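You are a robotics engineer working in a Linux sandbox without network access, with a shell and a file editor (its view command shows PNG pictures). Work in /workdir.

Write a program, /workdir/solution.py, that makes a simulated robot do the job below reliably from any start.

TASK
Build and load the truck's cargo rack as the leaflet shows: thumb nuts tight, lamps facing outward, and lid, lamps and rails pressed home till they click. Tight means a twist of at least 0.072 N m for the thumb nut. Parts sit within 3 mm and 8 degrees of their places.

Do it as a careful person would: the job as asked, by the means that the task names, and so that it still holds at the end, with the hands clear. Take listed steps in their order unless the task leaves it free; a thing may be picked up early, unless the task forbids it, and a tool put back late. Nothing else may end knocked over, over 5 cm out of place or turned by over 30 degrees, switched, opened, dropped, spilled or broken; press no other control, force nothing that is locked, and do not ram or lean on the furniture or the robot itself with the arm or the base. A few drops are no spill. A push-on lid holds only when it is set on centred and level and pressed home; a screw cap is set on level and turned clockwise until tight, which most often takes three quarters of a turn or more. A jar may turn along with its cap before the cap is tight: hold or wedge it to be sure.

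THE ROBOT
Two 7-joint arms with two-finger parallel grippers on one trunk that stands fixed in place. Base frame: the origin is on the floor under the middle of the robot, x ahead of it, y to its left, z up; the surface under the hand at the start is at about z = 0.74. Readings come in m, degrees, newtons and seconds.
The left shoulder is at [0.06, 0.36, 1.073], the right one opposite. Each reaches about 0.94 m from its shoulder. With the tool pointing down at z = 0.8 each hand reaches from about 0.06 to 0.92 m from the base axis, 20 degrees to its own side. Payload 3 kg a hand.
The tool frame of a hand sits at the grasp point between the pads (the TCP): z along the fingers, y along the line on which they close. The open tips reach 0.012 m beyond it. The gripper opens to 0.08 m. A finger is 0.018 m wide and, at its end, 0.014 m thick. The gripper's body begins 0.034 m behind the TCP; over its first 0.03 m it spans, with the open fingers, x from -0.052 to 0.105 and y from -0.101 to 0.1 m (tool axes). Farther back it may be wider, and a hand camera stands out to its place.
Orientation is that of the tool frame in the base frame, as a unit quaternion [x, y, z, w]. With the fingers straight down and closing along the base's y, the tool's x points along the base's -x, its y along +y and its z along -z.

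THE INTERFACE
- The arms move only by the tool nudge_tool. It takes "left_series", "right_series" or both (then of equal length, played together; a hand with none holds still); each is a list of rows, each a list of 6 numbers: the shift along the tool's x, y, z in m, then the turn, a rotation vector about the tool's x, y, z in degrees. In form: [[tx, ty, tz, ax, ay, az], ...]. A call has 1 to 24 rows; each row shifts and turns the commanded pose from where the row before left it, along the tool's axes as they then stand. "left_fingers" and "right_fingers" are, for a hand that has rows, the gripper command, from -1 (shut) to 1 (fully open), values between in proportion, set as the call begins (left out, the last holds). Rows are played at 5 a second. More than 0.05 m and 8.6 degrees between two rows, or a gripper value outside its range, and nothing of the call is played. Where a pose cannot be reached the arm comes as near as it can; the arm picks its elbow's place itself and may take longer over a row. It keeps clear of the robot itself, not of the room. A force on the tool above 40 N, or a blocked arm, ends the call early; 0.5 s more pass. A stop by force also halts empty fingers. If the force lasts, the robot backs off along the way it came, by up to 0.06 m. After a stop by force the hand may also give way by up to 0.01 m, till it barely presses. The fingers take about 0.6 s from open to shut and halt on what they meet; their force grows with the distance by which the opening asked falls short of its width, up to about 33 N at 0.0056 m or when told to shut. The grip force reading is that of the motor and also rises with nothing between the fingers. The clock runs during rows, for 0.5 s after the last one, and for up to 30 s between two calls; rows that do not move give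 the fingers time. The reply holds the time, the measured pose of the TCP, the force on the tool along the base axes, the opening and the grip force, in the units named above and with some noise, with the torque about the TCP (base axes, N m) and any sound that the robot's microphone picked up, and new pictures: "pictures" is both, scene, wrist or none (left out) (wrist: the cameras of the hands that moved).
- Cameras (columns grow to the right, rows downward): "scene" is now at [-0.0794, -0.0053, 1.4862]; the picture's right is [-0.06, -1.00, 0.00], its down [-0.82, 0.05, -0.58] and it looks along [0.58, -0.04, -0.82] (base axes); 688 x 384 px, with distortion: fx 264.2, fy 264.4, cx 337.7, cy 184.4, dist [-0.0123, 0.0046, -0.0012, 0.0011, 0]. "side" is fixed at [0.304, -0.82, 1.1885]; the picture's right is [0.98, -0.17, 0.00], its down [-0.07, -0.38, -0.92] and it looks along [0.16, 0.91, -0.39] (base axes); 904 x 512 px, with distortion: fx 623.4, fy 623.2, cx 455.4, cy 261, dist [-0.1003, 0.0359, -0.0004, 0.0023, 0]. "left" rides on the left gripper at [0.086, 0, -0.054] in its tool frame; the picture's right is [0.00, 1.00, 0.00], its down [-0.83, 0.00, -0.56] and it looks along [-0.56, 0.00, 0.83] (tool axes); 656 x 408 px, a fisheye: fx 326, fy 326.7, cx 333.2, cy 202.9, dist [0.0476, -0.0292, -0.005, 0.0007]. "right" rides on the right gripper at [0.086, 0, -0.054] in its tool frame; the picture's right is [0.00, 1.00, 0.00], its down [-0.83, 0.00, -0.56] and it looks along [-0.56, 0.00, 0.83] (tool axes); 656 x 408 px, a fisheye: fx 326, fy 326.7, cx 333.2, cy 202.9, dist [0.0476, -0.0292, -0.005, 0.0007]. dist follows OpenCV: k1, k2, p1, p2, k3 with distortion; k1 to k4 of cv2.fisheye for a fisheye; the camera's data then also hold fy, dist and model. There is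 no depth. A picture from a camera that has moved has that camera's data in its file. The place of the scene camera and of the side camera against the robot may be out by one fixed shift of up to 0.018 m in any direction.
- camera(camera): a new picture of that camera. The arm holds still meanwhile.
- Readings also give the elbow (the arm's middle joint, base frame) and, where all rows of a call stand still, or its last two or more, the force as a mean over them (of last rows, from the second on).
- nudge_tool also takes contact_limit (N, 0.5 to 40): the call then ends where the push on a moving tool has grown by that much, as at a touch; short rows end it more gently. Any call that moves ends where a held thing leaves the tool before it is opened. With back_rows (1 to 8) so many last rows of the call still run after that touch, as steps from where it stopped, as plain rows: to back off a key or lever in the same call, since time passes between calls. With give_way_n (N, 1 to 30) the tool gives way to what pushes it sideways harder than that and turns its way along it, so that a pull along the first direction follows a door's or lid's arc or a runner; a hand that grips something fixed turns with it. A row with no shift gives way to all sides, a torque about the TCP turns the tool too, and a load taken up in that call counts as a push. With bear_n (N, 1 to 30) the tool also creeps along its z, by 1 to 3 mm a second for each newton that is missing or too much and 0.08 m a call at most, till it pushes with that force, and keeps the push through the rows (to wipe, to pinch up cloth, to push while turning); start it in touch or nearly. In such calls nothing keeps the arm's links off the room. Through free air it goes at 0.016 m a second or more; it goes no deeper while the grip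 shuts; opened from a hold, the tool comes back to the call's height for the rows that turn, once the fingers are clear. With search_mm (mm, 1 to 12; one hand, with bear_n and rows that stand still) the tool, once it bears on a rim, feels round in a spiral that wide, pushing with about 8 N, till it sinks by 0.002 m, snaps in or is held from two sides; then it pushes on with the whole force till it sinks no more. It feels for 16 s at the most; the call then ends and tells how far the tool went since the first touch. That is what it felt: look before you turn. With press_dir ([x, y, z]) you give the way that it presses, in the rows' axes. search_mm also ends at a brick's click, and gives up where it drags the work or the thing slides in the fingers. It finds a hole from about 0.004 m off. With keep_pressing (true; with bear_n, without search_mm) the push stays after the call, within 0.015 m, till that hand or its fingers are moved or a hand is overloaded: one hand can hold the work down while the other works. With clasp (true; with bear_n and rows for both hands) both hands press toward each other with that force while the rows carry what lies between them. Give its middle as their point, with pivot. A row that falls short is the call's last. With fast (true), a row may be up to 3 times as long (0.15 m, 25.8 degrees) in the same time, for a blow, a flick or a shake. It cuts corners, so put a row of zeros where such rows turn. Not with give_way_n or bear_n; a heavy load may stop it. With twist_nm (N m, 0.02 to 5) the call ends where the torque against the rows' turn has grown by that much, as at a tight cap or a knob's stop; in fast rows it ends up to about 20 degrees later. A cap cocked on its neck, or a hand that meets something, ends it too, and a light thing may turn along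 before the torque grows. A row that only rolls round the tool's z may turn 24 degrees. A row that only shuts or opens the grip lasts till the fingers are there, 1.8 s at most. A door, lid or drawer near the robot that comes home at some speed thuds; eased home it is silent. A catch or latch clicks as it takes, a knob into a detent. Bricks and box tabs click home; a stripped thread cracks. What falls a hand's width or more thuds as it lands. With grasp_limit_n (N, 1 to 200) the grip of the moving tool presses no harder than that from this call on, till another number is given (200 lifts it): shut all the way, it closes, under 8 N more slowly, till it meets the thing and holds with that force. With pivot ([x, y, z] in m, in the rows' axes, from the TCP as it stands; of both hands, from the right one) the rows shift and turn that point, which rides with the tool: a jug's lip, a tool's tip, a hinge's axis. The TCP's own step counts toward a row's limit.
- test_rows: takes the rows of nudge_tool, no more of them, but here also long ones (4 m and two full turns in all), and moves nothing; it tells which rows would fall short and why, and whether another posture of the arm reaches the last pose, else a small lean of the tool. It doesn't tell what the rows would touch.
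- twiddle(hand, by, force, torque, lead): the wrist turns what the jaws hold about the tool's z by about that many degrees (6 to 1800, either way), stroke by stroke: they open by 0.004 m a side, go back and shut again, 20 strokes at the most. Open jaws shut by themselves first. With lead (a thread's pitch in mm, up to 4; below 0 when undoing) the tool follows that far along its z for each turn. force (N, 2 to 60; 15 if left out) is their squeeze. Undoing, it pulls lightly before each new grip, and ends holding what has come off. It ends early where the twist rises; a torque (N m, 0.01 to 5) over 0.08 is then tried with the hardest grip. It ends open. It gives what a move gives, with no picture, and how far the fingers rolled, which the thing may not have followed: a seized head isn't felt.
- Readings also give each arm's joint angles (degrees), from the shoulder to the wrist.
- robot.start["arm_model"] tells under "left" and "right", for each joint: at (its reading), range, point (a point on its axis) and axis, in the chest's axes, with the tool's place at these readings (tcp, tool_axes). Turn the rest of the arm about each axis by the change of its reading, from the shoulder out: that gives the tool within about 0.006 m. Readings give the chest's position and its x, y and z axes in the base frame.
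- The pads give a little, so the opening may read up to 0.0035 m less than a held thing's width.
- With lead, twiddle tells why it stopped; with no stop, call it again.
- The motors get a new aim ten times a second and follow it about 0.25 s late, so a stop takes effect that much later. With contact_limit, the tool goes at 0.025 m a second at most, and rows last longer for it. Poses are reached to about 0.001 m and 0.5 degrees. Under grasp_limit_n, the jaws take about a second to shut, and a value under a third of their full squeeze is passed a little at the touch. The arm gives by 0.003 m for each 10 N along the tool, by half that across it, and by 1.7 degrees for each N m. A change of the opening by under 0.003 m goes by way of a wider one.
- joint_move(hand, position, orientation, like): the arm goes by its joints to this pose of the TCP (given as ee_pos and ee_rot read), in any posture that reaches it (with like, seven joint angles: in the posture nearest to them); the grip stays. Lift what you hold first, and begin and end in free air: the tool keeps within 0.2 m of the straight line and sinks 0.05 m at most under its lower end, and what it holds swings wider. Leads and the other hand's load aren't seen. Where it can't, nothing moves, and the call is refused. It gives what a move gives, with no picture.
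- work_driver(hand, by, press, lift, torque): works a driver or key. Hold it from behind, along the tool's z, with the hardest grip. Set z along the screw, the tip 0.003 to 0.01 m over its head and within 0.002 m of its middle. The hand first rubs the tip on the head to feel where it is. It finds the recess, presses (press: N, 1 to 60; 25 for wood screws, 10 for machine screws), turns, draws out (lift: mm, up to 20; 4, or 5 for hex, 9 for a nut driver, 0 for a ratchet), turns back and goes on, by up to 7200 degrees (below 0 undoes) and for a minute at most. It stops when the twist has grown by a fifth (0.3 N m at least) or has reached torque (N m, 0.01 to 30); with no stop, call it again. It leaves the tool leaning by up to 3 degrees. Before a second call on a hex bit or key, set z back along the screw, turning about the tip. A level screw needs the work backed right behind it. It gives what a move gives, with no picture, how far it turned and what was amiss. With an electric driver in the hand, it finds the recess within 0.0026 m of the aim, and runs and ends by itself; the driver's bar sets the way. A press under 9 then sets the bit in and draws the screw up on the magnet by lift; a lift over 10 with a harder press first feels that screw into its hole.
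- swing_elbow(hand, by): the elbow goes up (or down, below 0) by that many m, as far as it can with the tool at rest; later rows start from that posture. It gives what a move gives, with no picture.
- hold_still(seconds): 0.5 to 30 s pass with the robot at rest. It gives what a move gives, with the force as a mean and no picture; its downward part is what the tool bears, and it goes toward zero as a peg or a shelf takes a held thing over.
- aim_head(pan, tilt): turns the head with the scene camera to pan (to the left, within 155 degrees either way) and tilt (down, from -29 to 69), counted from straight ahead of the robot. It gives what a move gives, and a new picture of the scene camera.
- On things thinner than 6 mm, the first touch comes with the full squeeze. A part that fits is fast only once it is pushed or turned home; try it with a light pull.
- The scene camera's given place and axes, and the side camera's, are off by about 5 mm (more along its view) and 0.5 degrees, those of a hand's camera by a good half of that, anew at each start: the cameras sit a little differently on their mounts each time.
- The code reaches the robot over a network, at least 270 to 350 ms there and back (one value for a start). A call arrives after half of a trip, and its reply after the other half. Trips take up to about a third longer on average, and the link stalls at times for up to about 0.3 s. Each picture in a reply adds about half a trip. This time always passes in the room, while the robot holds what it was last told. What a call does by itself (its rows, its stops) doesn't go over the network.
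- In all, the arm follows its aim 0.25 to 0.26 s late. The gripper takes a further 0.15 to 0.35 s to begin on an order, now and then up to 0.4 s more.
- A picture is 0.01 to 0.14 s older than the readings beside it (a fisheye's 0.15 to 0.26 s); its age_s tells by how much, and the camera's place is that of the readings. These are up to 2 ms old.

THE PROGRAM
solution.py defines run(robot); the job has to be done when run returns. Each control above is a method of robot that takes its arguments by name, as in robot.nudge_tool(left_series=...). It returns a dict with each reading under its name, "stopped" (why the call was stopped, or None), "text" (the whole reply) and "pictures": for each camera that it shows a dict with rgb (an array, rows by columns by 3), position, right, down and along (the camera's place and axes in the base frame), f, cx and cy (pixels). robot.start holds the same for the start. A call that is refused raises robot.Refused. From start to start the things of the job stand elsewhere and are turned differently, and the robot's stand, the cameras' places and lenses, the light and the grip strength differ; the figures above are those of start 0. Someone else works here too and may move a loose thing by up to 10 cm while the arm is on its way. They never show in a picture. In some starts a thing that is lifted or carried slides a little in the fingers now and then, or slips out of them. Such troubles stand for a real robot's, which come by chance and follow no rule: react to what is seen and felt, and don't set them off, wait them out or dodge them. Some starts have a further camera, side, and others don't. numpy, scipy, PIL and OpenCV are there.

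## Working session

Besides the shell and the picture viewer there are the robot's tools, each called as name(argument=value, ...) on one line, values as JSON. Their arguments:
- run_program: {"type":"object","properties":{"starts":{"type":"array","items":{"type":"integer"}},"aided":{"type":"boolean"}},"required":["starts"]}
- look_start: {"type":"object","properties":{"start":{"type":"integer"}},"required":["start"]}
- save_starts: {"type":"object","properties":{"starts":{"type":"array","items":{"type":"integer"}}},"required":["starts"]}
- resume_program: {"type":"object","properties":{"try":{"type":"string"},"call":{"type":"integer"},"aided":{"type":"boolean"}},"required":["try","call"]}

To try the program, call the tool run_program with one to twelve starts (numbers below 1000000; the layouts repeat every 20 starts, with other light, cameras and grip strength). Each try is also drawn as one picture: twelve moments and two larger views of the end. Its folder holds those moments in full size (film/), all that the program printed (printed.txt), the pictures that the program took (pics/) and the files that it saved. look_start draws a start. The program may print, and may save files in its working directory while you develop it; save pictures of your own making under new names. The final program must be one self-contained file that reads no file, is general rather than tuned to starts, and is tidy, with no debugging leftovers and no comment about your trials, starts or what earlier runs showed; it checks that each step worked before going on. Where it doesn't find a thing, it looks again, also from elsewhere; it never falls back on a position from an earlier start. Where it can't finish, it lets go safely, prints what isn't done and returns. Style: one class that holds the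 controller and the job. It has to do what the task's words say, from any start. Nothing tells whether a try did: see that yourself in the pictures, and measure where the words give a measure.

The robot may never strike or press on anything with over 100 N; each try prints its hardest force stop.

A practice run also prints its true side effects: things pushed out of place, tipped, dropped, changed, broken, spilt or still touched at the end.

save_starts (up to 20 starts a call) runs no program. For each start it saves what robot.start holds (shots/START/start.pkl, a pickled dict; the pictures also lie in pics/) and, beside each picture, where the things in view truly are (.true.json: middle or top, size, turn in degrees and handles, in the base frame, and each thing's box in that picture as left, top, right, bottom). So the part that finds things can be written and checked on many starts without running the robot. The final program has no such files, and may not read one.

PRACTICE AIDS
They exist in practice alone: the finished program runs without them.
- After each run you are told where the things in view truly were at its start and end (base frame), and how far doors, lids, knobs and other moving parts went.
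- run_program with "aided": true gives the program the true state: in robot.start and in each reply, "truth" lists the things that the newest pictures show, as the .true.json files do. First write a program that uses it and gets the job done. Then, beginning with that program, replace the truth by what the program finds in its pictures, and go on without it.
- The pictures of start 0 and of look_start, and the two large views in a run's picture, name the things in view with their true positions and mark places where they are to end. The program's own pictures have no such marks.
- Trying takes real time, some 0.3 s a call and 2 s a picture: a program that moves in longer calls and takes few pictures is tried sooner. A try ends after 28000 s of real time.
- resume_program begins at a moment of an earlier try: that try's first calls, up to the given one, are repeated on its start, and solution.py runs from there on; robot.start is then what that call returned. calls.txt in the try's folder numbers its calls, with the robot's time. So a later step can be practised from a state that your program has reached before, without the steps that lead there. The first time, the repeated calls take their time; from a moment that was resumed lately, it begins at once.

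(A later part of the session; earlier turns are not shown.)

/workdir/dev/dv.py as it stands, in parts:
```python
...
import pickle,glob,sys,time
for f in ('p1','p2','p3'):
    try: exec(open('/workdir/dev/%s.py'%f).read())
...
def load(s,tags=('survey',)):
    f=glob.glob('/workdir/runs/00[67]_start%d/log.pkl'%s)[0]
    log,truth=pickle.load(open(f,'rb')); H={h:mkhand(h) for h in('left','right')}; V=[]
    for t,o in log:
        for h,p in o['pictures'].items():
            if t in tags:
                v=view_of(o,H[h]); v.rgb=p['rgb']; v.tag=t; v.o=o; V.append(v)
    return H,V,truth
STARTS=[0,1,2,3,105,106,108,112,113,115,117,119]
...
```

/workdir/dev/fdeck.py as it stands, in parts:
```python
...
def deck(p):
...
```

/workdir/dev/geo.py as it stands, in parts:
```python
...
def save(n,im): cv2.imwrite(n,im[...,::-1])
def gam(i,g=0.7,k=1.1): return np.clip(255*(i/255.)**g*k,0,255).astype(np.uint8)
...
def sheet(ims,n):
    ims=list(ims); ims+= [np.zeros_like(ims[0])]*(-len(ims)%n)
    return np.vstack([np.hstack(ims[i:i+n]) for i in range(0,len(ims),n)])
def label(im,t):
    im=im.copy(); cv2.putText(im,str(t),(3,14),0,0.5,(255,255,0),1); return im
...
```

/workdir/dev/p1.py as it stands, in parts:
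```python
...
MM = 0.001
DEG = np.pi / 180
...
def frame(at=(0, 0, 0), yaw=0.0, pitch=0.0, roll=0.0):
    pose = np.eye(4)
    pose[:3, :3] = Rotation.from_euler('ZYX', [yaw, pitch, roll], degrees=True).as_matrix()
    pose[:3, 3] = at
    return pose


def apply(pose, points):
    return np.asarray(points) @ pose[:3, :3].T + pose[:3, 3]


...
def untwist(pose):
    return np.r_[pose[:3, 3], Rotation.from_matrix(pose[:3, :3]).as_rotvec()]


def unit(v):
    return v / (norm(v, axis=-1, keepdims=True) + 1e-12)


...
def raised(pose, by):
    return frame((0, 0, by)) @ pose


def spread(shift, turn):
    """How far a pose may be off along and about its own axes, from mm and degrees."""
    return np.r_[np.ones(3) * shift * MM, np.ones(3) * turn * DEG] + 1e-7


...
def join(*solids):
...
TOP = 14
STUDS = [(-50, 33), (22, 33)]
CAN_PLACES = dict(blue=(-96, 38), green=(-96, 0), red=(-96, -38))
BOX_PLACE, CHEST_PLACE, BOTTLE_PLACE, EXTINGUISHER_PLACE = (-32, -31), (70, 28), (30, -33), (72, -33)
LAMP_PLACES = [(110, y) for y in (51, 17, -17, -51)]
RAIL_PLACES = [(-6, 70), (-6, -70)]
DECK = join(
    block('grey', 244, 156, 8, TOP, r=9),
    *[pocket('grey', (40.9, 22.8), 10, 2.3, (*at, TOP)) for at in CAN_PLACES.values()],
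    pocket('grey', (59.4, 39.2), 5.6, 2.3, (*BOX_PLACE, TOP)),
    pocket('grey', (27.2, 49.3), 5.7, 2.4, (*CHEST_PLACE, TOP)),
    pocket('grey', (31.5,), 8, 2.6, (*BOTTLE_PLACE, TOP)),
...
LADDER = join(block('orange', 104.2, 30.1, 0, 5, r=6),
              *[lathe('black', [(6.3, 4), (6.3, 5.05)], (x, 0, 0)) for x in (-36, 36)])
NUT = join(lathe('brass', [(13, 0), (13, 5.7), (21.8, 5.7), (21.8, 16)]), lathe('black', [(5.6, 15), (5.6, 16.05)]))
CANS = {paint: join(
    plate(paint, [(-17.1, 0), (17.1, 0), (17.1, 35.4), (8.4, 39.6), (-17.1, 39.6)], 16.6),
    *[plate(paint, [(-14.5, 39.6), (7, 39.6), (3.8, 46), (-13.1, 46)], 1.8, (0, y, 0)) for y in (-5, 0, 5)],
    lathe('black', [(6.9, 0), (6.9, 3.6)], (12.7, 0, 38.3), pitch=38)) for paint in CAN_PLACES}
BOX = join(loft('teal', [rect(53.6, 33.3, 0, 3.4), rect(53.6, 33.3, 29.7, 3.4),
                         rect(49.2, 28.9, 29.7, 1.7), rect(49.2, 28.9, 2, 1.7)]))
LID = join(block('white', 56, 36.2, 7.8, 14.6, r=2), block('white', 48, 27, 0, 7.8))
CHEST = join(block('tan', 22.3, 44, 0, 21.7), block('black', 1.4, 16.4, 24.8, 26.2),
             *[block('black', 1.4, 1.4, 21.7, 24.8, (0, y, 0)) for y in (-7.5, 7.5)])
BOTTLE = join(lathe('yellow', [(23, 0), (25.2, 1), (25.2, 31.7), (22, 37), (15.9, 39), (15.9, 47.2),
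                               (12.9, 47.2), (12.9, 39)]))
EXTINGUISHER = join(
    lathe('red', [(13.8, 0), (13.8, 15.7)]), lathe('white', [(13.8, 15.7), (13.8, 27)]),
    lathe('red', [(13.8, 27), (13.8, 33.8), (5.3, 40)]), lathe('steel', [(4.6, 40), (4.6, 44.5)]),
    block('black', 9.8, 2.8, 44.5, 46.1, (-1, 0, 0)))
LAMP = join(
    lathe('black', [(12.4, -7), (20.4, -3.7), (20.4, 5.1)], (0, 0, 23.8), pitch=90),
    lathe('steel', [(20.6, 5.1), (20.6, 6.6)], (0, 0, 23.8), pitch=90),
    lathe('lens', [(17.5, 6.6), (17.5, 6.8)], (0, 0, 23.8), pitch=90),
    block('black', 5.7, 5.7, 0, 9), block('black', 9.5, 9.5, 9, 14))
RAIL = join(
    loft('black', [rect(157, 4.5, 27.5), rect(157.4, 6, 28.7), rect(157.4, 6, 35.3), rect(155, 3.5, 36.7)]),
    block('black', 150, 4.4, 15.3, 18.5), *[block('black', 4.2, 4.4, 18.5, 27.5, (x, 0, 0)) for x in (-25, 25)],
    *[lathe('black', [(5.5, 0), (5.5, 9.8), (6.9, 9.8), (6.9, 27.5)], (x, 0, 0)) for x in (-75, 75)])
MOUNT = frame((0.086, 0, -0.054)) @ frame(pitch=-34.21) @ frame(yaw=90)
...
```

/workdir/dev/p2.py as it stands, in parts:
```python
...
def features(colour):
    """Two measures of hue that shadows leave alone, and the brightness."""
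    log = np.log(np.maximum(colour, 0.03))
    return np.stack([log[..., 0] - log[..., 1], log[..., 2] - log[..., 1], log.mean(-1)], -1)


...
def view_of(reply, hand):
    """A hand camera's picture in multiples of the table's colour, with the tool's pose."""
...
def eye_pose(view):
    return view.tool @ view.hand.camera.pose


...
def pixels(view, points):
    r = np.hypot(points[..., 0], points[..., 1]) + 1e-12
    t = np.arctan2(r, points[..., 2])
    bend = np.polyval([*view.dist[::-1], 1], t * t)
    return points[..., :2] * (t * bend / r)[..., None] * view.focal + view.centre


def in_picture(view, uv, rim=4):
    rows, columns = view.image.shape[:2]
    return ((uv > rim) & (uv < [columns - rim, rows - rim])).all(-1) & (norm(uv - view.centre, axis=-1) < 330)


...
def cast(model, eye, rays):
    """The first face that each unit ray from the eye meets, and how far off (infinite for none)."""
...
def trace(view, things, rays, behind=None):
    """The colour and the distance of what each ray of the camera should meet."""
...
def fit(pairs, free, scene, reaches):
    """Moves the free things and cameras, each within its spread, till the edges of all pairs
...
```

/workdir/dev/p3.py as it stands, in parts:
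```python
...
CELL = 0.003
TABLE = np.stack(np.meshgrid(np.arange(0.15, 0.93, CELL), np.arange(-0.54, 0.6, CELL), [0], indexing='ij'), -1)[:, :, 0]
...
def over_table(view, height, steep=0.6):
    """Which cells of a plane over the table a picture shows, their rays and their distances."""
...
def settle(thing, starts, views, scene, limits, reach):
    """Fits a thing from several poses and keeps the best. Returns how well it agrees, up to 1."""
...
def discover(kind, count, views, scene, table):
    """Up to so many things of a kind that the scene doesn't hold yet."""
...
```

View /workdir/v/a.png

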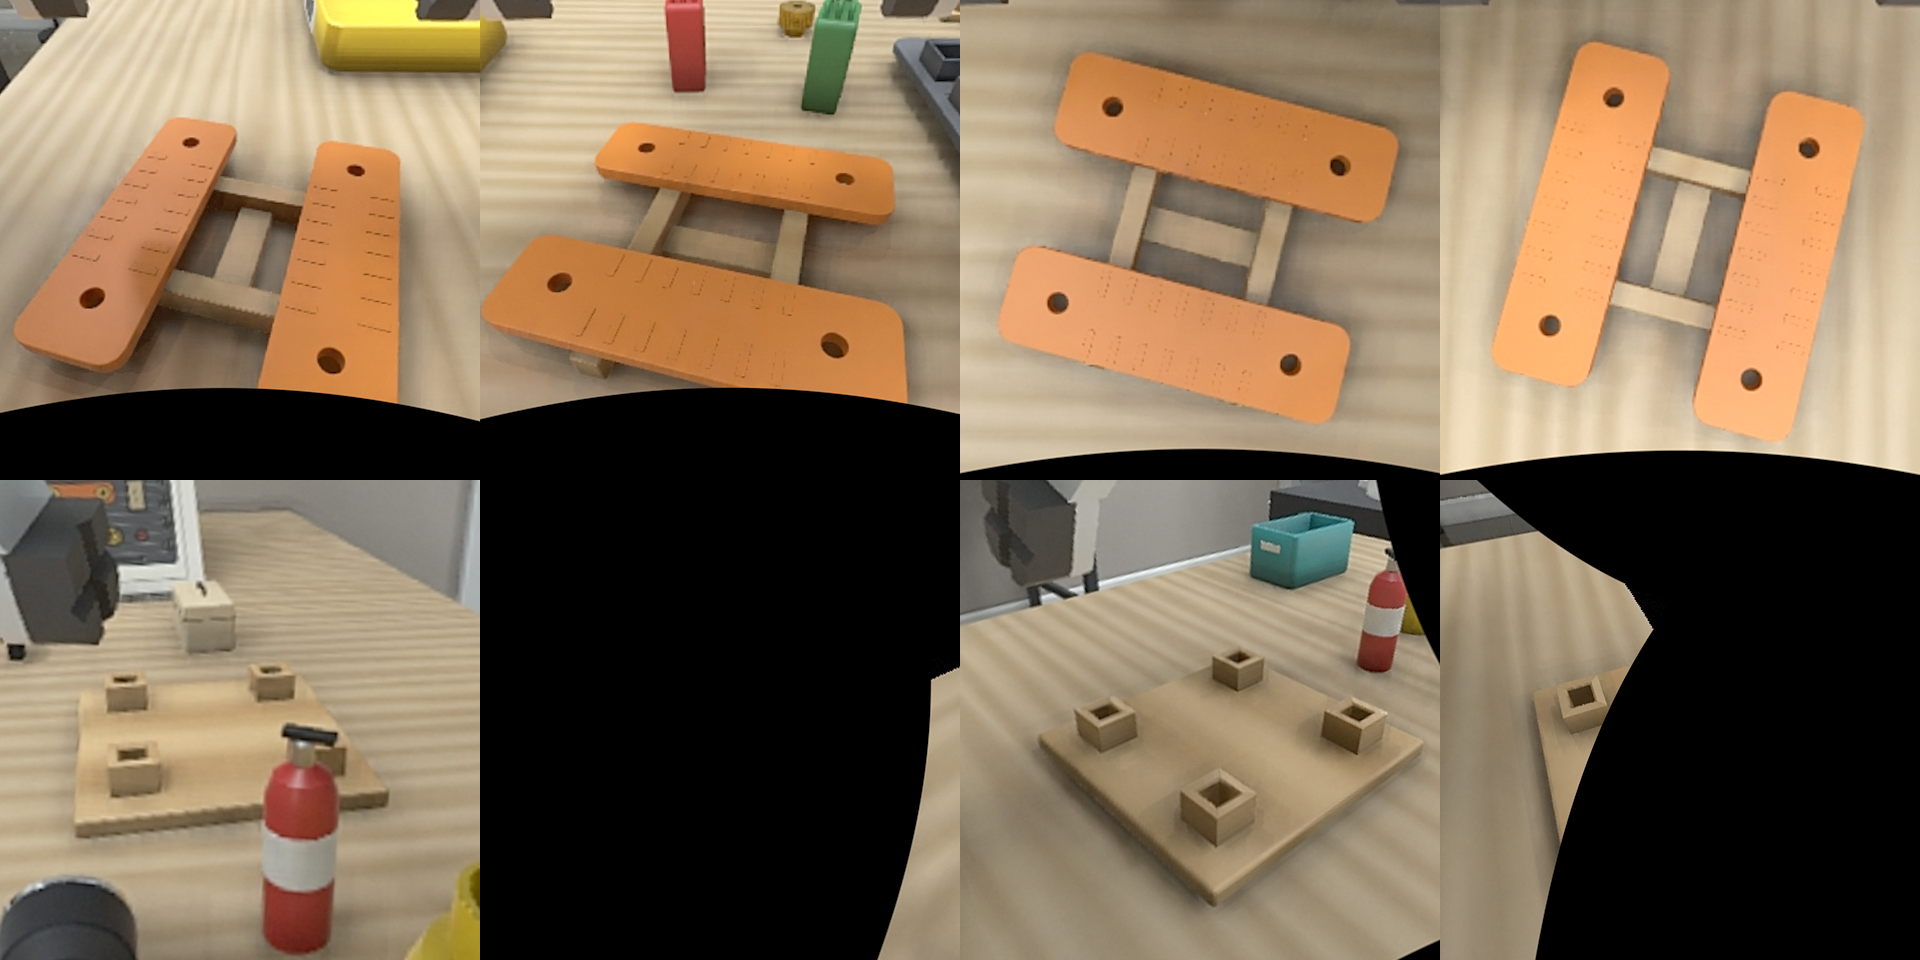

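```bash
cd /workdir/dev; cat >> p3.py <<'E'


def leaflets(views, table):
    """Points on the leaflets, which lean back from a line where white meets the table."""
    white, wood, count = np.zeros((3, *TABLE.shape[:2]))
    for view in views:
        shown, rays, far = over_table(view, table, 0.5)
        column, row = np.rint(pixels(view, rays)).astype(int).T
        hue = features(view.image[row, column])
        free = trace(view, view.fingers, rays)[1] > far
        white[shown] += free & (hue[:, 1] - hue[:, 0] > 0.15) & (hue[:, 2] > -0.05)
        wood[shown] += free & (norm(hue[:, :2], axis=1) < 0.12)
        count[shown] += free
    foot = (np.roll(white > 0.7 * count, -2, 0) & np.roll(wood > 0.6 * count, 2, 0)).astype(np.uint8)
    lines = cv2.HoughLinesP(foot, 1, DEG, 30, minLineLength=int(0.15 / CELL), maxLineGap=int(0.06 / CELL))
    points = [np.zeros((0, 3))]
    for line in [] if lines is None else lines[:, 0]:
        a, b = sorted((TABLE[line[1], line[0]], TABLE[line[3], line[2]]), key=lambda end: end[1])
        along = unit(b - a)
        if along[1] > 0.6:
            slope = np.cross(along, [0, 0, 0.5]) + [0, 0, 0.87]
            s, t = np.meshgrid(np.arange(-0.01, norm(b - a) + 0.015, 0.01), np.arange(0, 0.33, 0.01))
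            points.append(a + [0, 0, table] + s.reshape(-1, 1) * along + t.reshape(-1, 1) * slope)
    return np.unique(np.round(np.concatenate(points) / 0.006), axis=0) * 0.006
E
cat > p4.py <<'E'


# ---------------------------------------------------------------- grips and room for the hand

DOWN = frame(pitch=180)
ALL_ROUND = range(0, 180, 30)


def grips(width, at, yaws=(0,), cost=0.0):
    """Ways to hold a part: the tool's pose in the part's frame, closing along y turned by a yaw."""
    return [Bag(pose=frame(np.add(at, [0, 0, 2 * bool(lean)]) * MM, yaw + half) @ DOWN @ frame(pitch=lean),
                width=width * MM, cost=cost + abs(lean) / 5)
            for yaw in yaws for half in (0, 180) for lean in (0, -15, 15, -30, 30)]


def kind(name, model, paint, period, ways=(), entry=0, levels=(0,), click=False):
    """period: the turn that leaves it the same (0: round); entry: how far it goes into its place;
    levels: how high over the table it may stand, in a holder or without."""
    return Bag(name=name, model=model, paint=paint, period=period, grips=ways, entry=entry * MM,
               levels=levels, click=click)


KINDS = {k.name: k for k in [
    kind('deck', DECK, 'grey', 360),
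    kind('sand ladder', LADDER, 'orange', 180, grips(30, (0, 0, 8.5)), 23, (10,)),
    kind('thumb nut', NUT, 'brass', 0, grips(21.8, (0, 0, 16), ALL_ROUND), 13),
    *[kind(paint + ' can', model, paint, 360, grips(16.6, (-2, 0, 39)) + grips(34.2, (0, 0, 37), (90,), 1), 10)
      for paint, model in CANS.items()],
    kind('cool box', BOX, 'teal', 180, grips(33.3, (0, 0, 25)), 5.6),
    kind('lid', LID, 'white', 180, grips(36.2, (0, 0, 20.5)), 7.8, click=True),
    kind('gas bottle', BOTTLE, 'yellow', 0, grips(25.2, (0, 0, 30), ALL_ROUND), 8),
    kind('extinguisher', EXTINGUISHER, 'red', 360, grips(13.8, (0, 0, 31), ALL_ROUND), 11.4),
    kind('rail', RAIL, 'black', 180, [way for x in (0, -13, 13) for way in grips(6, (x, 0, 40), cost=abs(x) / 10)],
         9.5, (5,), True),
    kind('lamp', LAMP, 'black', 360, grips(13.8, (0, 0, 28), (90,)), 9.5, (0, 6), True),
    kind('tool chest', CHEST, 'tan', 180, grips(22.3, (0, 0, 21), (90,)) + grips(44, (0, 0, 21.5), cost=1), 5.7)]}

# The leaflet's steps: what goes where on the deck (x, y, height over the table).
STEPS = [
    *[('sand ladder', (-14, 33, z)) for z in (22, 27)],
    *[('thumb nut', (*at, 32)) for at in STUDS],
    *[(paint + ' can', (*at, TOP)) for paint, at in CAN_PLACES.items()],
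    ('cool box', (*BOX_PLACE, TOP)),
    ('lid', (*BOX_PLACE, TOP + 21.9)),
    ('tool chest', (*CHEST_PLACE, TOP)),
    ('extinguisher', (*EXTINGUISHER_PLACE, TOP)),
    ('gas bottle', (*BOTTLE_PLACE, TOP)),
    *[('lamp', (*at, TOP)) for at in LAMP_PLACES],
    *[('rail', (*at, TOP)) for at in RAIL_PLACES]]


def surface(thing):
    """Points on a thing as seen from above."""
    corners = apply(thing.pose, thing.model.corners)
    low, high = corners.min(0), corners.max(0)
    eye = (low + high) / 2 + [0, 0, 3]
    grid = np.mgrid[low[0]:high[0]:4 * MM, low[1]:high[1]:4 * MM, low[2]:low[2] + 1].reshape(3, -1).T
    rays = unit(grid - eye)
    depth = cast(thing.model, apply(inv(thing.pose), eye), rays @ thing.pose[:3, :3])[1]
    met = np.isfinite(depth)
    return np.r_[corners, eye + rays[met] * depth[met, None]]


def hand_boxes(width, opening):
    """Boxes round the hand, as lowest and highest corners in the tool frame."""
    near, far = width / MM / 2, opening / MM / 2
    boxes = [[(-32, -101, -100), (32, 101, -34)], [(-52, -22, -90), (0, 22, -48)],
             [(0, -22, -95), (106, 22, -44)], [(-55, -55, -330), (55, 55, -100)]]
    for thick, low, high in ((15, -7, 12), (19, -14, -7), (23, -21, -14), (27, -34, -21)):
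        boxes += [[(-9, near, low), (9, far + thick, high)], [(-9, -far - thick, low), (9, -near, high)]]
    return np.array(boxes) * MM


def clearance(tool, boxes, points):
    local = apply(inv(tool), points)
    local = local[(abs(local[:, :2]) < 0.13).all(1) & (local[:, 2] < 0.04), None]
    gaps = np.maximum(np.maximum(boxes[:, 0] - local, local - boxes[:, 1]), 0)
    return np.sqrt((gaps ** 2).sum(2).min(initial=0.02 ** 2))


def lowest(tool, boxes):
    return tool[2, 3] + (boxes * tool[2, :3]).min(1).sum(1).min()


def tool_yaw(hand, tool):
    """The tool's heading, counted the way round that the wrist can turn, and the wrist's room to its stops."""
    out = tool[:3, 3] - 0.21 * tool[:3, 2] - hand.shoulder
    middle = np.arctan2(out[1], out[0]) / DEG - 45 * hand.side
    off = (np.arctan2(-tool[0, 1], tool[1, 1]) / DEG - middle + 180) % 360 - 180
    return middle + off, 164 - abs(off)


def stretch(hand, tool):
    """How far the wrist is from the shoulder."""
    out = tool[:3, 3] - 0.21 * tool[:3, 2] - hand.shoulder
    level = out * [1, 1, 0]
    return norm(out - 0.088 * unit(level - (level @ tool[:3, 2]) * tool[:3, 2]))


def between(hand, start, goal, marks):
    """Poses along a straight way, with the wrist turning the way round that it can."""
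    a, b = (tool_yaw(hand, pose)[0] for pose in (start, goal))
    lean = frame(yaw=-a)[:3, :3] @ start[:3, :3]
    change = Rotation.from_matrix(lean.T @ frame(yaw=-b)[:3, :3] @ goal[:3, :3]).as_rotvec()
    poses = [frame(start[:3, 3] + (goal[:3, 3] - start[:3, 3]) * s, a + (b - a) * s) for s in marks]
    for pose, s in zip(poses, marks):
        pose[:3, :3] = pose[:3, :3] @ lean @ Rotation.from_rotvec(change * s).as_matrix()
    return poses


def rows_of(poses):
    return [(untwist(inv(a) @ b) / [1, 1, 1, DEG, DEG, DEG]).tolist() for a, b in zip(poses, poses[1:])]
E
cat > p5.py <<'E'


# ---------------------------------------------------------------- the job

STILL = [[0.0] * 6]
TRAVEL = 0.115


class RackBuilder:
    def __init__(self, robot):
        self.robot = robot
        self.reading = dict(robot.start)
        self.hands = [Bag(name=name, side=side, shoulder=np.array([0.06, 0.36 * side, 1.073]), parked=False,
                          camera=Bag(pose=MOUNT), wood=np.array([130, 110, 85], np.float32))
                      for name, side in (('left', 1), ('right', -1))]
        self.table = 0.74
        self.deck = None
        self.scene = []
        self.views = []
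        self.boards = np.zeros((0, 3))

    # ------------------------------------------------------------ moving

    def tool(self, hand):
        pose = frame(self.reading[hand.name + '_ee_pos'])
        pose[:3, :3] = Rotation.from_quat(self.reading[hand.name + '_ee_rot']).as_matrix()
        return pose

    def width(self, hand):
        return self.reading[hand.name + '_gripper_width']

    def nudge(self, hand, rows, opening=None, **options):
        if opening is not None:
            options[hand.name + '_fingers'] = float(np.clip(opening / 0.04 - 1, -1, 1))
        reply = self.robot.nudge_tool(**{hand.name + '_series': rows}, **options)
        self.reading.update(reply)
        return reply

    def eased(self, hand, start, goal, count=2):
        steps = np.array(rows_of(between(hand, start, goal, np.linspace(0, 1, 11))))
        way, turn = norm(steps[:, :3], axis=1).sum(), norm(steps[:, 3:], axis=1).sum()
        count = int(np.clip(max(2 + way / 0.045, 2 + turn / 13, count), 2, 22))
        return rows_of(between(hand, start, goal, (1 - np.cos(np.linspace(0, np.pi, count + 1))) / 2))

    def move(self, hand, *goals, opening=None, look=False):
        """Goes through the goals in straight lines; with look, returns a view from the last one."""
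        calls = [[]]
        for start, goal in zip([self.tool(hand), *goals], goals):
            rows = self.eased(hand, start, goal)
            if len(calls[-1]) + len(rows) > 22:
                calls.append([])
            calls[-1] += rows
        hand.parked = False
        for rows in calls:
            last = look and rows is calls[-1]
            long = (abs(np.array(rows)).max(0) > [0.028] * 3 + [4.9] * 3).any()
            reply = self.nudge(hand, rows + STILL * 2 * last, opening, fast=bool(long), pictures='wrist' if last else 'none')
            if reply['stopped']:
                raise RuntimeError('a move was stopped: %s' % reply['stopped'])
        return view_of(reply, hand) if look else None

    def feel(self, hand, goal, limit):
        """Goes slowly and straight to the goal, till the hand meets that force."""
        start = self.tool(hand)
        count = int(np.clip(norm(goal[:3, 3] - start[:3, 3]) / 0.005, 1, 23)) + 1
        return self.nudge(hand, rows_of(between(hand, start, goal, np.linspace(0, 1, count + 1))), contact_limit=limit)

    def aloft(self, tool):
        return raised(tool, max(0, self.table + TRAVEL - tool[2, 3]))

    def park(self, hand):
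        if not hand.parked:
            self.travel(hand, frame((0.36, 0.48 * hand.side, 1.0)) @ DOWN)
            hand.parked = True

    def travel(self, hand, goal, **options):
        """Goes up, over the things and clear of the leaflets, and down to the goal."""
        here = self.tool(hand)
        start, end = self.aloft(here), self.aloft(goal)
        boxes = hand_boxes(0, 0.08)
        routes = [[start, end]] + [[start, frame((-back, 0, 0)) @ start, frame((-back, 0, 0)) @ end, end]
                                   for back in (0.06, 0.12)]
        route = max(routes, key=lambda route: min(
            clearance(pose, boxes, self.boards) for a, b in zip(route, route[1:])
            for pose in between(hand, a, b, np.linspace(0.1, 0.9, 9))))
        stops = [here, *route, goal]
        return self.move(hand, *([b for a, b in zip(stops, stops[1:]) if not np.allclose(a, b, atol=1e-3)] or [goal]), **options)

    # ------------------------------------------------------------ looking

    def survey(self):
        """Pictures of the whole table from both hands, taken from above the leaflets."""
        views = []
        for x, y in ((0.52, 0.115), (0.68, 0.115), (0.36, 0.115), (0.36, -0.115), (0.52, -0.115), (0.68, -0.115)):
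            ways = [(hand, self.tool(hand), frame((x, y + 0.215 * hand.side, 1.04)) @ DOWN @ frame(pitch=15 if x < 0.6 else 10))
                    for hand in self.hands]
            count = max(len(self.eased(*way)) for way in ways) + 2
            series = {way[0].name + '_series': self.eased(*way, count) + STILL * 2 for way in ways}
            reply = self.robot.nudge_tool(**series, fast=True, pictures='wrist')
            self.reading.update(reply)
            views += [view_of(reply, hand) for hand in self.hands]
        for hand in self.hands:
            hand.parked = False
        return views

    def calibrate(self):
        """Finds how each camera sits on its hand, from the pads and the deck, and the table's height."""
        pairs = []
        for hand in self.hands:
            own = [view for view in self.views if view.hand is hand]
            mean = Bag(**{**vars(own[0]), 'image': np.mean([view.image for view in own], 0)})
            pairs.append((mean, mean.fingers[0]))
            results = []
            for shift in np.mgrid[-3:4:6, -5:6:5, -6:7:6].reshape(3, -1).T:
                hand.camera.pose = MOUNT @ frame(shift * MM)
                results.append((fit(pairs[-1:], [(hand.camera, spread(4, 0))], [], (12, 8, 5, 3, 2)), hand.camera.pose))
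            hand.camera.pose = max(results, key=lambda result: result[0])[1]
        self.deck = discover(KINDS['deck'], 1, self.views, [], self.table)[0]
        fit(pairs * 3 + [(view, self.deck) for view in self.views],
            [(self.deck, spread((10, 10, 3), (0, 0, 5)))] + [(hand.camera, spread(4, 0.4)) for hand in self.hands],
            [], (8, 6, 4, 3, 2, 2))
        self.table = self.deck.pose[2, 3]
        self.scene = [self.deck]

    def level(self, part):
        height = min(part.kind.levels, key=lambda z: abs(self.table + z * MM - part.pose[2, 3]))
        part.pose = raised(part.pose, self.table + height * MM - part.pose[2, 3])

    # ------------------------------------------------------------ planning

    def goal(self, at):
        return self.deck.pose @ frame(np.array(at) * MM)

    def effort(self, hand, tool, boxes, points):
        """What speaks against a pose of a hand; infinite where it won't do."""
        yaw, room = tool_yaw(hand, tool)
        reach = stretch(hand, tool)
        if room < 12 or reach > 0.712 or lowest(tool, boxes) < self.table + MM:
            return np.inf
        gap = clearance(tool, boxes, points) / MM
        return (max(0, 10 - gap) ** 2 / 10 + 30 * (gap < 0.3) + max(0, reach - 0.66) * 100
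                + ((164 - room) / 120) ** 2 + max(0, -tool[1, 3] * hand.side) * 5)

    def plan(self, part, at):
        """The best hand, grip and way round to bring a part to its place."""
        points = np.concatenate([self.boards] + [surface(t) for t in self.scene if t is not part])
        turns = np.arange(0, 360, part.kind.period or 30)
        options = []
        for hand in self.hands:
            for grip in part.kind.grips:
                pick = self.effort(hand, part.pose @ grip.pose, hand_boxes(grip.width, grip.width + 10 * MM), points)
                if pick + grip.cost < min([o.cost for o in options], default=np.inf):
                    boxes = hand_boxes(grip.width, grip.width + 4 * MM)
                    options += [Bag(hand=hand, grip=grip, turn=turn, cost=pick + grip.cost + hand.parked * 0.5
                                    + self.effort(hand, self.goal(at) @ frame(yaw=turn) @ grip.pose, boxes, points))
                                for turn in turns]
        return min(options, key=lambda option: option.cost)

    # ------------------------------------------------------------ handling

    def pick(self, part, way):
        hand, grip = way.hand, way.grip
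        for other in self.hands:
            if other is not hand:
                self.park(other)
        view = self.travel(hand, self.aloft(part.pose @ grip.pose), opening=grip.width + 10 * MM, look=True)
        before = part.pose
        q = settle(part, [part.pose], [view], self.scene, spread((3, 3, 0), (0, 0, 8 * bool(part.kind.period))), 8)
        note('look', q, untwist(inv(before) @ part.pose) / spread(1, 1))
        tool = part.pose @ grip.pose
        top = apply(part.pose, part.model.corners)[:, 2].max()
        self.move(hand, raised(tool, top + 0.02 - tool[2, 3]))
        reply = self.feel(hand, tool, 3)
        self.nudge(hand, STILL * 2, 0)
        note('grip', reply['stopped'], self.width(hand) - grip.width, untwist(inv(tool) @ self.tool(hand)) / spread(1, 1))
        part.pose, part.hand = inv(grip.pose), hand
        part.pose = frame((0, 0, (self.tool(hand)[2, 3] - tool[2, 3]))) @ part.pose

    def place(self, part, way, at):
        hand = way.hand
        entry = part.kind.entry - (at[2] - 22) * MM * (part.kind.name == 'sand ladder')
        seat = lambda: self.goal(at) @ frame(yaw=way.turn) @ inv(part.pose)
        view = self.travel(hand, raised(seat(), entry + 0.01), look=True)
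        before = self.deck.pose, part.pose
        q = fit([(view, self.deck)], [(self.deck, spread((2, 2, 0.1), (0.02, 0.02, 1)))], self.scene, (6, 4, 3, 2, 2))
        note('deck', q, untwist(inv(before[0]) @ self.deck.pose) / spread(1, 1))
        q = settle(part, [part.pose], [view], self.scene, spread((1, 1, 0.05), (0.1, 0.1, 1 * bool(part.kind.period))), 6)
        note('held', q, untwist(part.pose @ inv(before[1])) / spread(1, 1))
        self.move(hand, raised(seat(), entry + 0.003))
        reply = self.feel(hand, raised(seat(), -0.003), 5)
        note('feel', untwist(inv(seat()) @ self.tool(hand)) / spread(1, 1))
        press = dict(press_dir=(-self.tool(hand)[2, :3]).tolist())
        if part.kind.name == 'thumb nut':
            for k in range(3):
                reply = self.robot.twiddle(hand=hand.name, by=1800, torque=0.1, lead=1.0)
                self.reading.update(reply)
                note('twiddle', untwist(inv(seat()) @ self.tool(hand)) / spread(1, 1))
                if reply['stopped']:
                    break
        else:
            if self.tool(hand)[2, 3] - seat()[2, 3] > entry - 0.003:
                self.nudge(hand, STILL * 2, bear_n=8, search_mm=4, **press)
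                note('search', untwist(inv(seat()) @ self.tool(hand)) / spread(1, 1))
            if part.kind.click:
                self.nudge(hand, STILL * 8, bear_n=20, **press)
                note('press', untwist(inv(seat()) @ self.tool(hand)) / spread(1, 1))
            self.nudge(hand, STILL * 2, way.grip.width + 4 * MM)
        part.pose, part.hand, part.done = self.goal(at) @ frame(yaw=way.turn), None, True
        view = self.move(hand, self.aloft(self.tool(hand)), look=True)
        before = part.pose
        q = settle(part, [part.pose], [view], self.scene, spread((0.3, 0.3, 3), (0.1, 0.1, 2)), 6)
        note('check', q, untwist(inv(before) @ part.pose) / spread(1, 1))
        part.pose = before

    def build(self, steps=STEPS):
        self.views = self.survey()
        self.calibrate()
        self.boards = leaflets(self.views, self.table)
        for name, sort in list(KINDS.items())[1:]:
            count = sum(step[0] == name for step in STEPS)
            for part in discover(sort, count, self.views, self.scene, self.table)[:count]:
                self.level(part)
                part.done = False
                self.scene.append(part)
        for name, at in steps:
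            part, way = min(((part, self.plan(part, at)) for part in self.scene if part.kind.name == name and not part.done),
                            key=lambda choice: choice[1].cost)
            note('PART', name, way.hand.name, way.cost, part.pose[:3, 3], untwist(inv(DOWN) @ way.grip.pose)[3:] / DEG)
            self.pick(part, way)
            self.place(part, way, at)
        for hand in self.hands:
            self.park(hand)


def run(robot):
    RackBuilder(robot).build()
E
cat > wrap.py <<'E'


# ======== dev wrapper
import pickle, time, traceback, os
LOG = []; LINES = []; JOB = [None]; T0 = time.time()
def fmt(a):
    if isinstance(a, (float, np.floating)): return '%.4g' % a
    if isinstance(a, np.ndarray): return '[' + ' '.join('%.3g' % x if abs(x) > 0.095 or x == 0 else '%.2f' % x for x in a.ravel()) + ']'
    return str(a)
def note(*a):
    LINES.append('      ## ' + ' '.join(fmt(x) for x in a)); open('trace.txt', 'a').write(LINES[-1] + '\n')
def state():
    j = JOB[0]
    return dict(mounts={h.name: h.camera.pose for h in j.hands}, table=j.table,
                scene=[(t.kind.name, t.pose, t.hand.name if t.hand else None) for t in j.scene])
class Spy:
    def __init__(s, robot): s.r = robot; s.start = robot.start; s.Refused = robot.Refused; s.n = 0; s.f = open('log.pkl', 'wb')
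    def __getattr__(s, name):
        def call(**kw):
            st = state(); s.n += 1
            o = getattr(s.r, name)(**kw)
            hs = [h for h in ('left', 'right') if h + '_series' in kw or kw.get('hand') == h]; h = hs[0] if hs else 'left'
            known = set(s.start) | {'stopped', 'left_mean force', 'right_mean force'}
            extra = [l for l in o['text'].split('\n') if l.split(':')[0] not in known]
            opt = {k: (len(v) if 'series' in k else np.round(v, 2).tolist() if not isinstance(v, (str, bool)) else v) for k, v in kw.items() if v is not False and not (k == 'pictures' and v == 'none')}
            line = '%d t%.0f/%.0f %s %s' % (s.n, o.get('time', 0), time.time() - T0, name[:5], ' '.join('%s=%s' % (k.replace('_series', '').replace('left_', '').replace('right_', '')[:7], v) for k, v in opt.items()))
            if h + '_ee_pos' in o:
                line += ' -> %s F%s M%s w%.1f q3,7=%s' % (np.round(np.array(o[h + '_ee_pos']) * 1000, 1).tolist(), o.get(h + '_mean force', o[h + '_ft_force']), o[h + '_moment'], o[h + '_gripper_width'] * 1000, [round(o[h + '_joint angles'][k]) for k in (2, 6)])
            open('trace.txt', 'a').write(line.replace(', ', ',') + (' | ' + ' | '.join(extra) if extra else '') + '\n')
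            pics = {c: {**p, 'rgb': cv2.imencode('.png', p['rgb'])[1]} for c, p in o['pictures'].items()}
            pickle.dump((s.n, name, kw, {**o, 'pictures': pics}, st), s.f); s.f.flush()
            return o
        return call
def run(robot):
    spy = Spy(robot); job = JOB[0] = RackBuilder(spy)
    try:
        DEV(job, robot)
    except Exception:
        print(traceback.format_exc()[-700:])
    pickle.dump((spy.n + 1, 'end', {}, {'pictures': {}}, state()), spy.f); spy.f.close()
E
cat > mk.sh <<'E'
#!/bin/bash
# mk.sh [devfile]: build solution.py; with a dev file, add the logging wrapper
cd /workdir/dev
if [ -n "$1" ]; then cat p1.py p2.py p3.py p4.py p5.py wrap.py $1 > ../solution.py; else cat p1.py p2.py p3.py p4.py p5.py > ../solution.py; fi
python3 -m py_compile ../solution.py && wc -l ../solution.py
E
chmod +x mk.sh
sed -i "s/for f in ('p1','p2','p3'):/for f in ('p1','p2','p3','p4','p5'):/" dv.py
cat > t2.py <<'E'
from dv import *
import dv
dv.note=print
ims=[]
for s in STARTS:
    H,V,truth=load(s); M,S=pickle.load(open('det%d.pkl'%s,'rb'))
    for h in H: H[h].camera.pose=M[h]
    job=RackBuilder(Bag(start={})); job.table=S[0][1][2,3]; job.boards=leaflets(V,job.table)
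    names=['deck']+['sand ladder']*2+['red can','green can','blue can','cool box','gas bottle','extinguisher']+['thumb nut']*2+['lid']+['rail']*2+['lamp']*4+['tool chest']
    job.scene=[Bag(kind=KINDS[n],model=KINDS[n].model,pose=p,hand=None,done=False) for n,(_,p) in zip(names,S)]; job.deck=job.scene[0]
    for t in job.scene[1:]: job.level(t)
    v=V[2]; im=gam(v.rgb); uv=pixels(v,apply(inv(eye_pose(v)),job.boards))
    v=V[8] if s>100 else V[8]; im=gam(v.rgb); uv=pixels(v,apply(inv(eye_pose(v)),job.boards))
    for u in uv[in_picture(v,uv)].astype(int): im[u[1],u[0]]=(255,0,0)
    ims.append(label(im[150:],s))
    t0=time.time(); line=[]
    for name,at in STEPS:
        part,way=min(((p,job.plan(p,at)) for p in job.scene if p.kind.name==name and not p.done),key=lambda c:c[1].cost)
        lean=np.degrees(np.arccos(-way.grip.pose[2,2]))
        line.append('%s%s%.0f%s'%(name[:2],way.hand.name[0].upper(),way.cost,'/%.0f'%lean if lean>1 else ''))
        part.pose,part.done=job.goal(at)@frame(yaw=way.turn),True
    print(s,len(job.boards),'%.0fs'%(time.time()-t0),' '.join(line),flush=True)
save('../v/a.png',sheet(ims,3))
E
OMP_NUM_THREADS=1 python3 t2.py
```

```text
0 3700 2s saL3 saL6 thL4 thL4 blL1 grL2 reL2 coR1 liR5 toR8/15 exR2 gaR0 laR3 laR3 laR3 laR2 raL0 raL6
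1 5501 3s saL3 saL6 thL4 thR4 blL1 grL2 reL1 coR1 liR5 toR8/15 exR1 gaR0 laR3 laR3 laR3 laR4 raL0 raR6
2 4822 2s saL3 saL5 thL4 thL4 blL1 grL2 reL2 coR1 liR5 toR8/15 exR1 gaR0 laR3 laR3 laR3 laR2 raL0 raL6
3 3800 2s saL3 saL6 thL4 thL6 blL0 grL2 reL1 coL8/15 liL7 toR10/15 exL1 gaR0 laR3 laR3 laR3 laR2 raL0 raL6
105 2962 3s saL3 saL12/15 thL4 thL4 blL1 grL2 reL2 coR1 liR4 toR8/15 exR1 gaR0 laR3 laR3 laR3 laL2 raL0 raL6
106 4954 3s saL3 saL40 thL4 thL4 blL1 grL2 reL2 coR1 liR47 toR8 exR1 gaR0 laR3 laR3 laR3 laL3 raR0 raR6
108 2176 2s saL3 saL10 thL4 thL5 blL5/15 grL2 reL2 coL1 liL8 toR8/15 exR1 gaR0 laR3 laR3 laL3 laR7/15 raL0 raL6
112 4635 2s saL3 saL40 thL4 thR4 blL0 grL2 reL1 coL1 liR5 toR8/15 exR1 gaR1 laR3 laR3 laR2 laR2 raL1 raL16
113 5296 2s saL4 saL7 thL4 thL4 blL2 grL2 reL2 coR1 liR7 toR8/15 exR1 gaR0 laR4 laR3 laR5 laL5/15 raR0 raR6
115 5023 4s saL3 saL12/15 thL4 thR4 blL0 grL2 reL1 coR1 liR4 toR8/15 exR1 gaR0 laR3 laR3 laR2 laR42 raR0 raR7
117 5152 3s saL4 saL14/30 thL4 thR4 blL2 grL9/15 reL2 coR2 liR8/15 toR8 exR2 gaR1 laR3 laR3 laR3 laR3 raR1 raL7
119 5000 3s saL3 saL15/30 thL4 thL4 blL1 grL2 reL6/15 coR1 liR5 toR8/15 exR1 gaR0 laR3 laR3 laR3 laR2 raL0 raL9/workdir/dev/t2.py:19: RuntimeWarning: invalid value encountered in arccos
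  lean=np.degrees(np.arccos(-way.grip.pose[2,2]))
```

View /workdir/v/a.png

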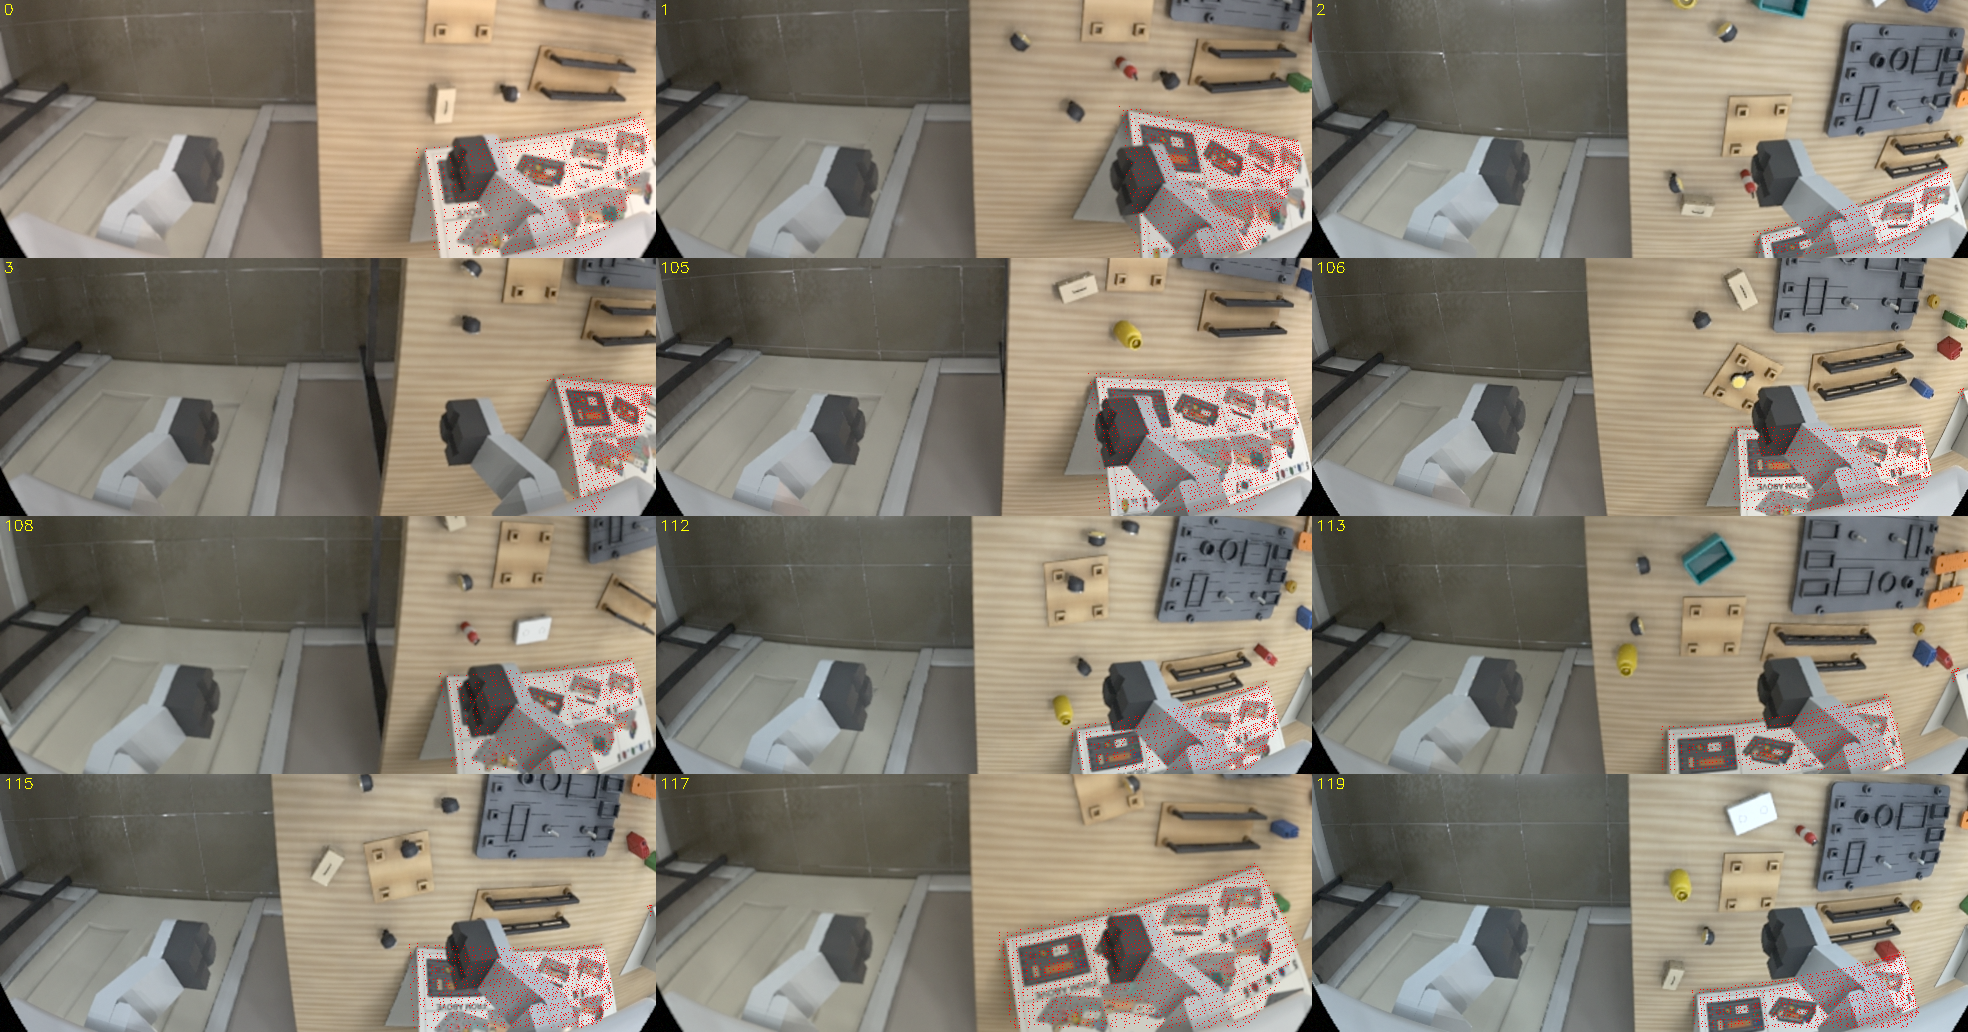

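```bash
cd /workdir/dev; cat > x1.py <<'E'
def DEV(job, robot):
    x = round(robot.start['left_ee_pos'][0], 2)
    print(os.getcwd(), os.cpu_count())
    job.build({0.62: STEPS[:4], 0.67: STEPS[4:9], 0.5: STEPS[9:14], 0.52: STEPS[16:]}[x])
E
./mk.sh x1.py
```

```text
910 ../solution.py
```

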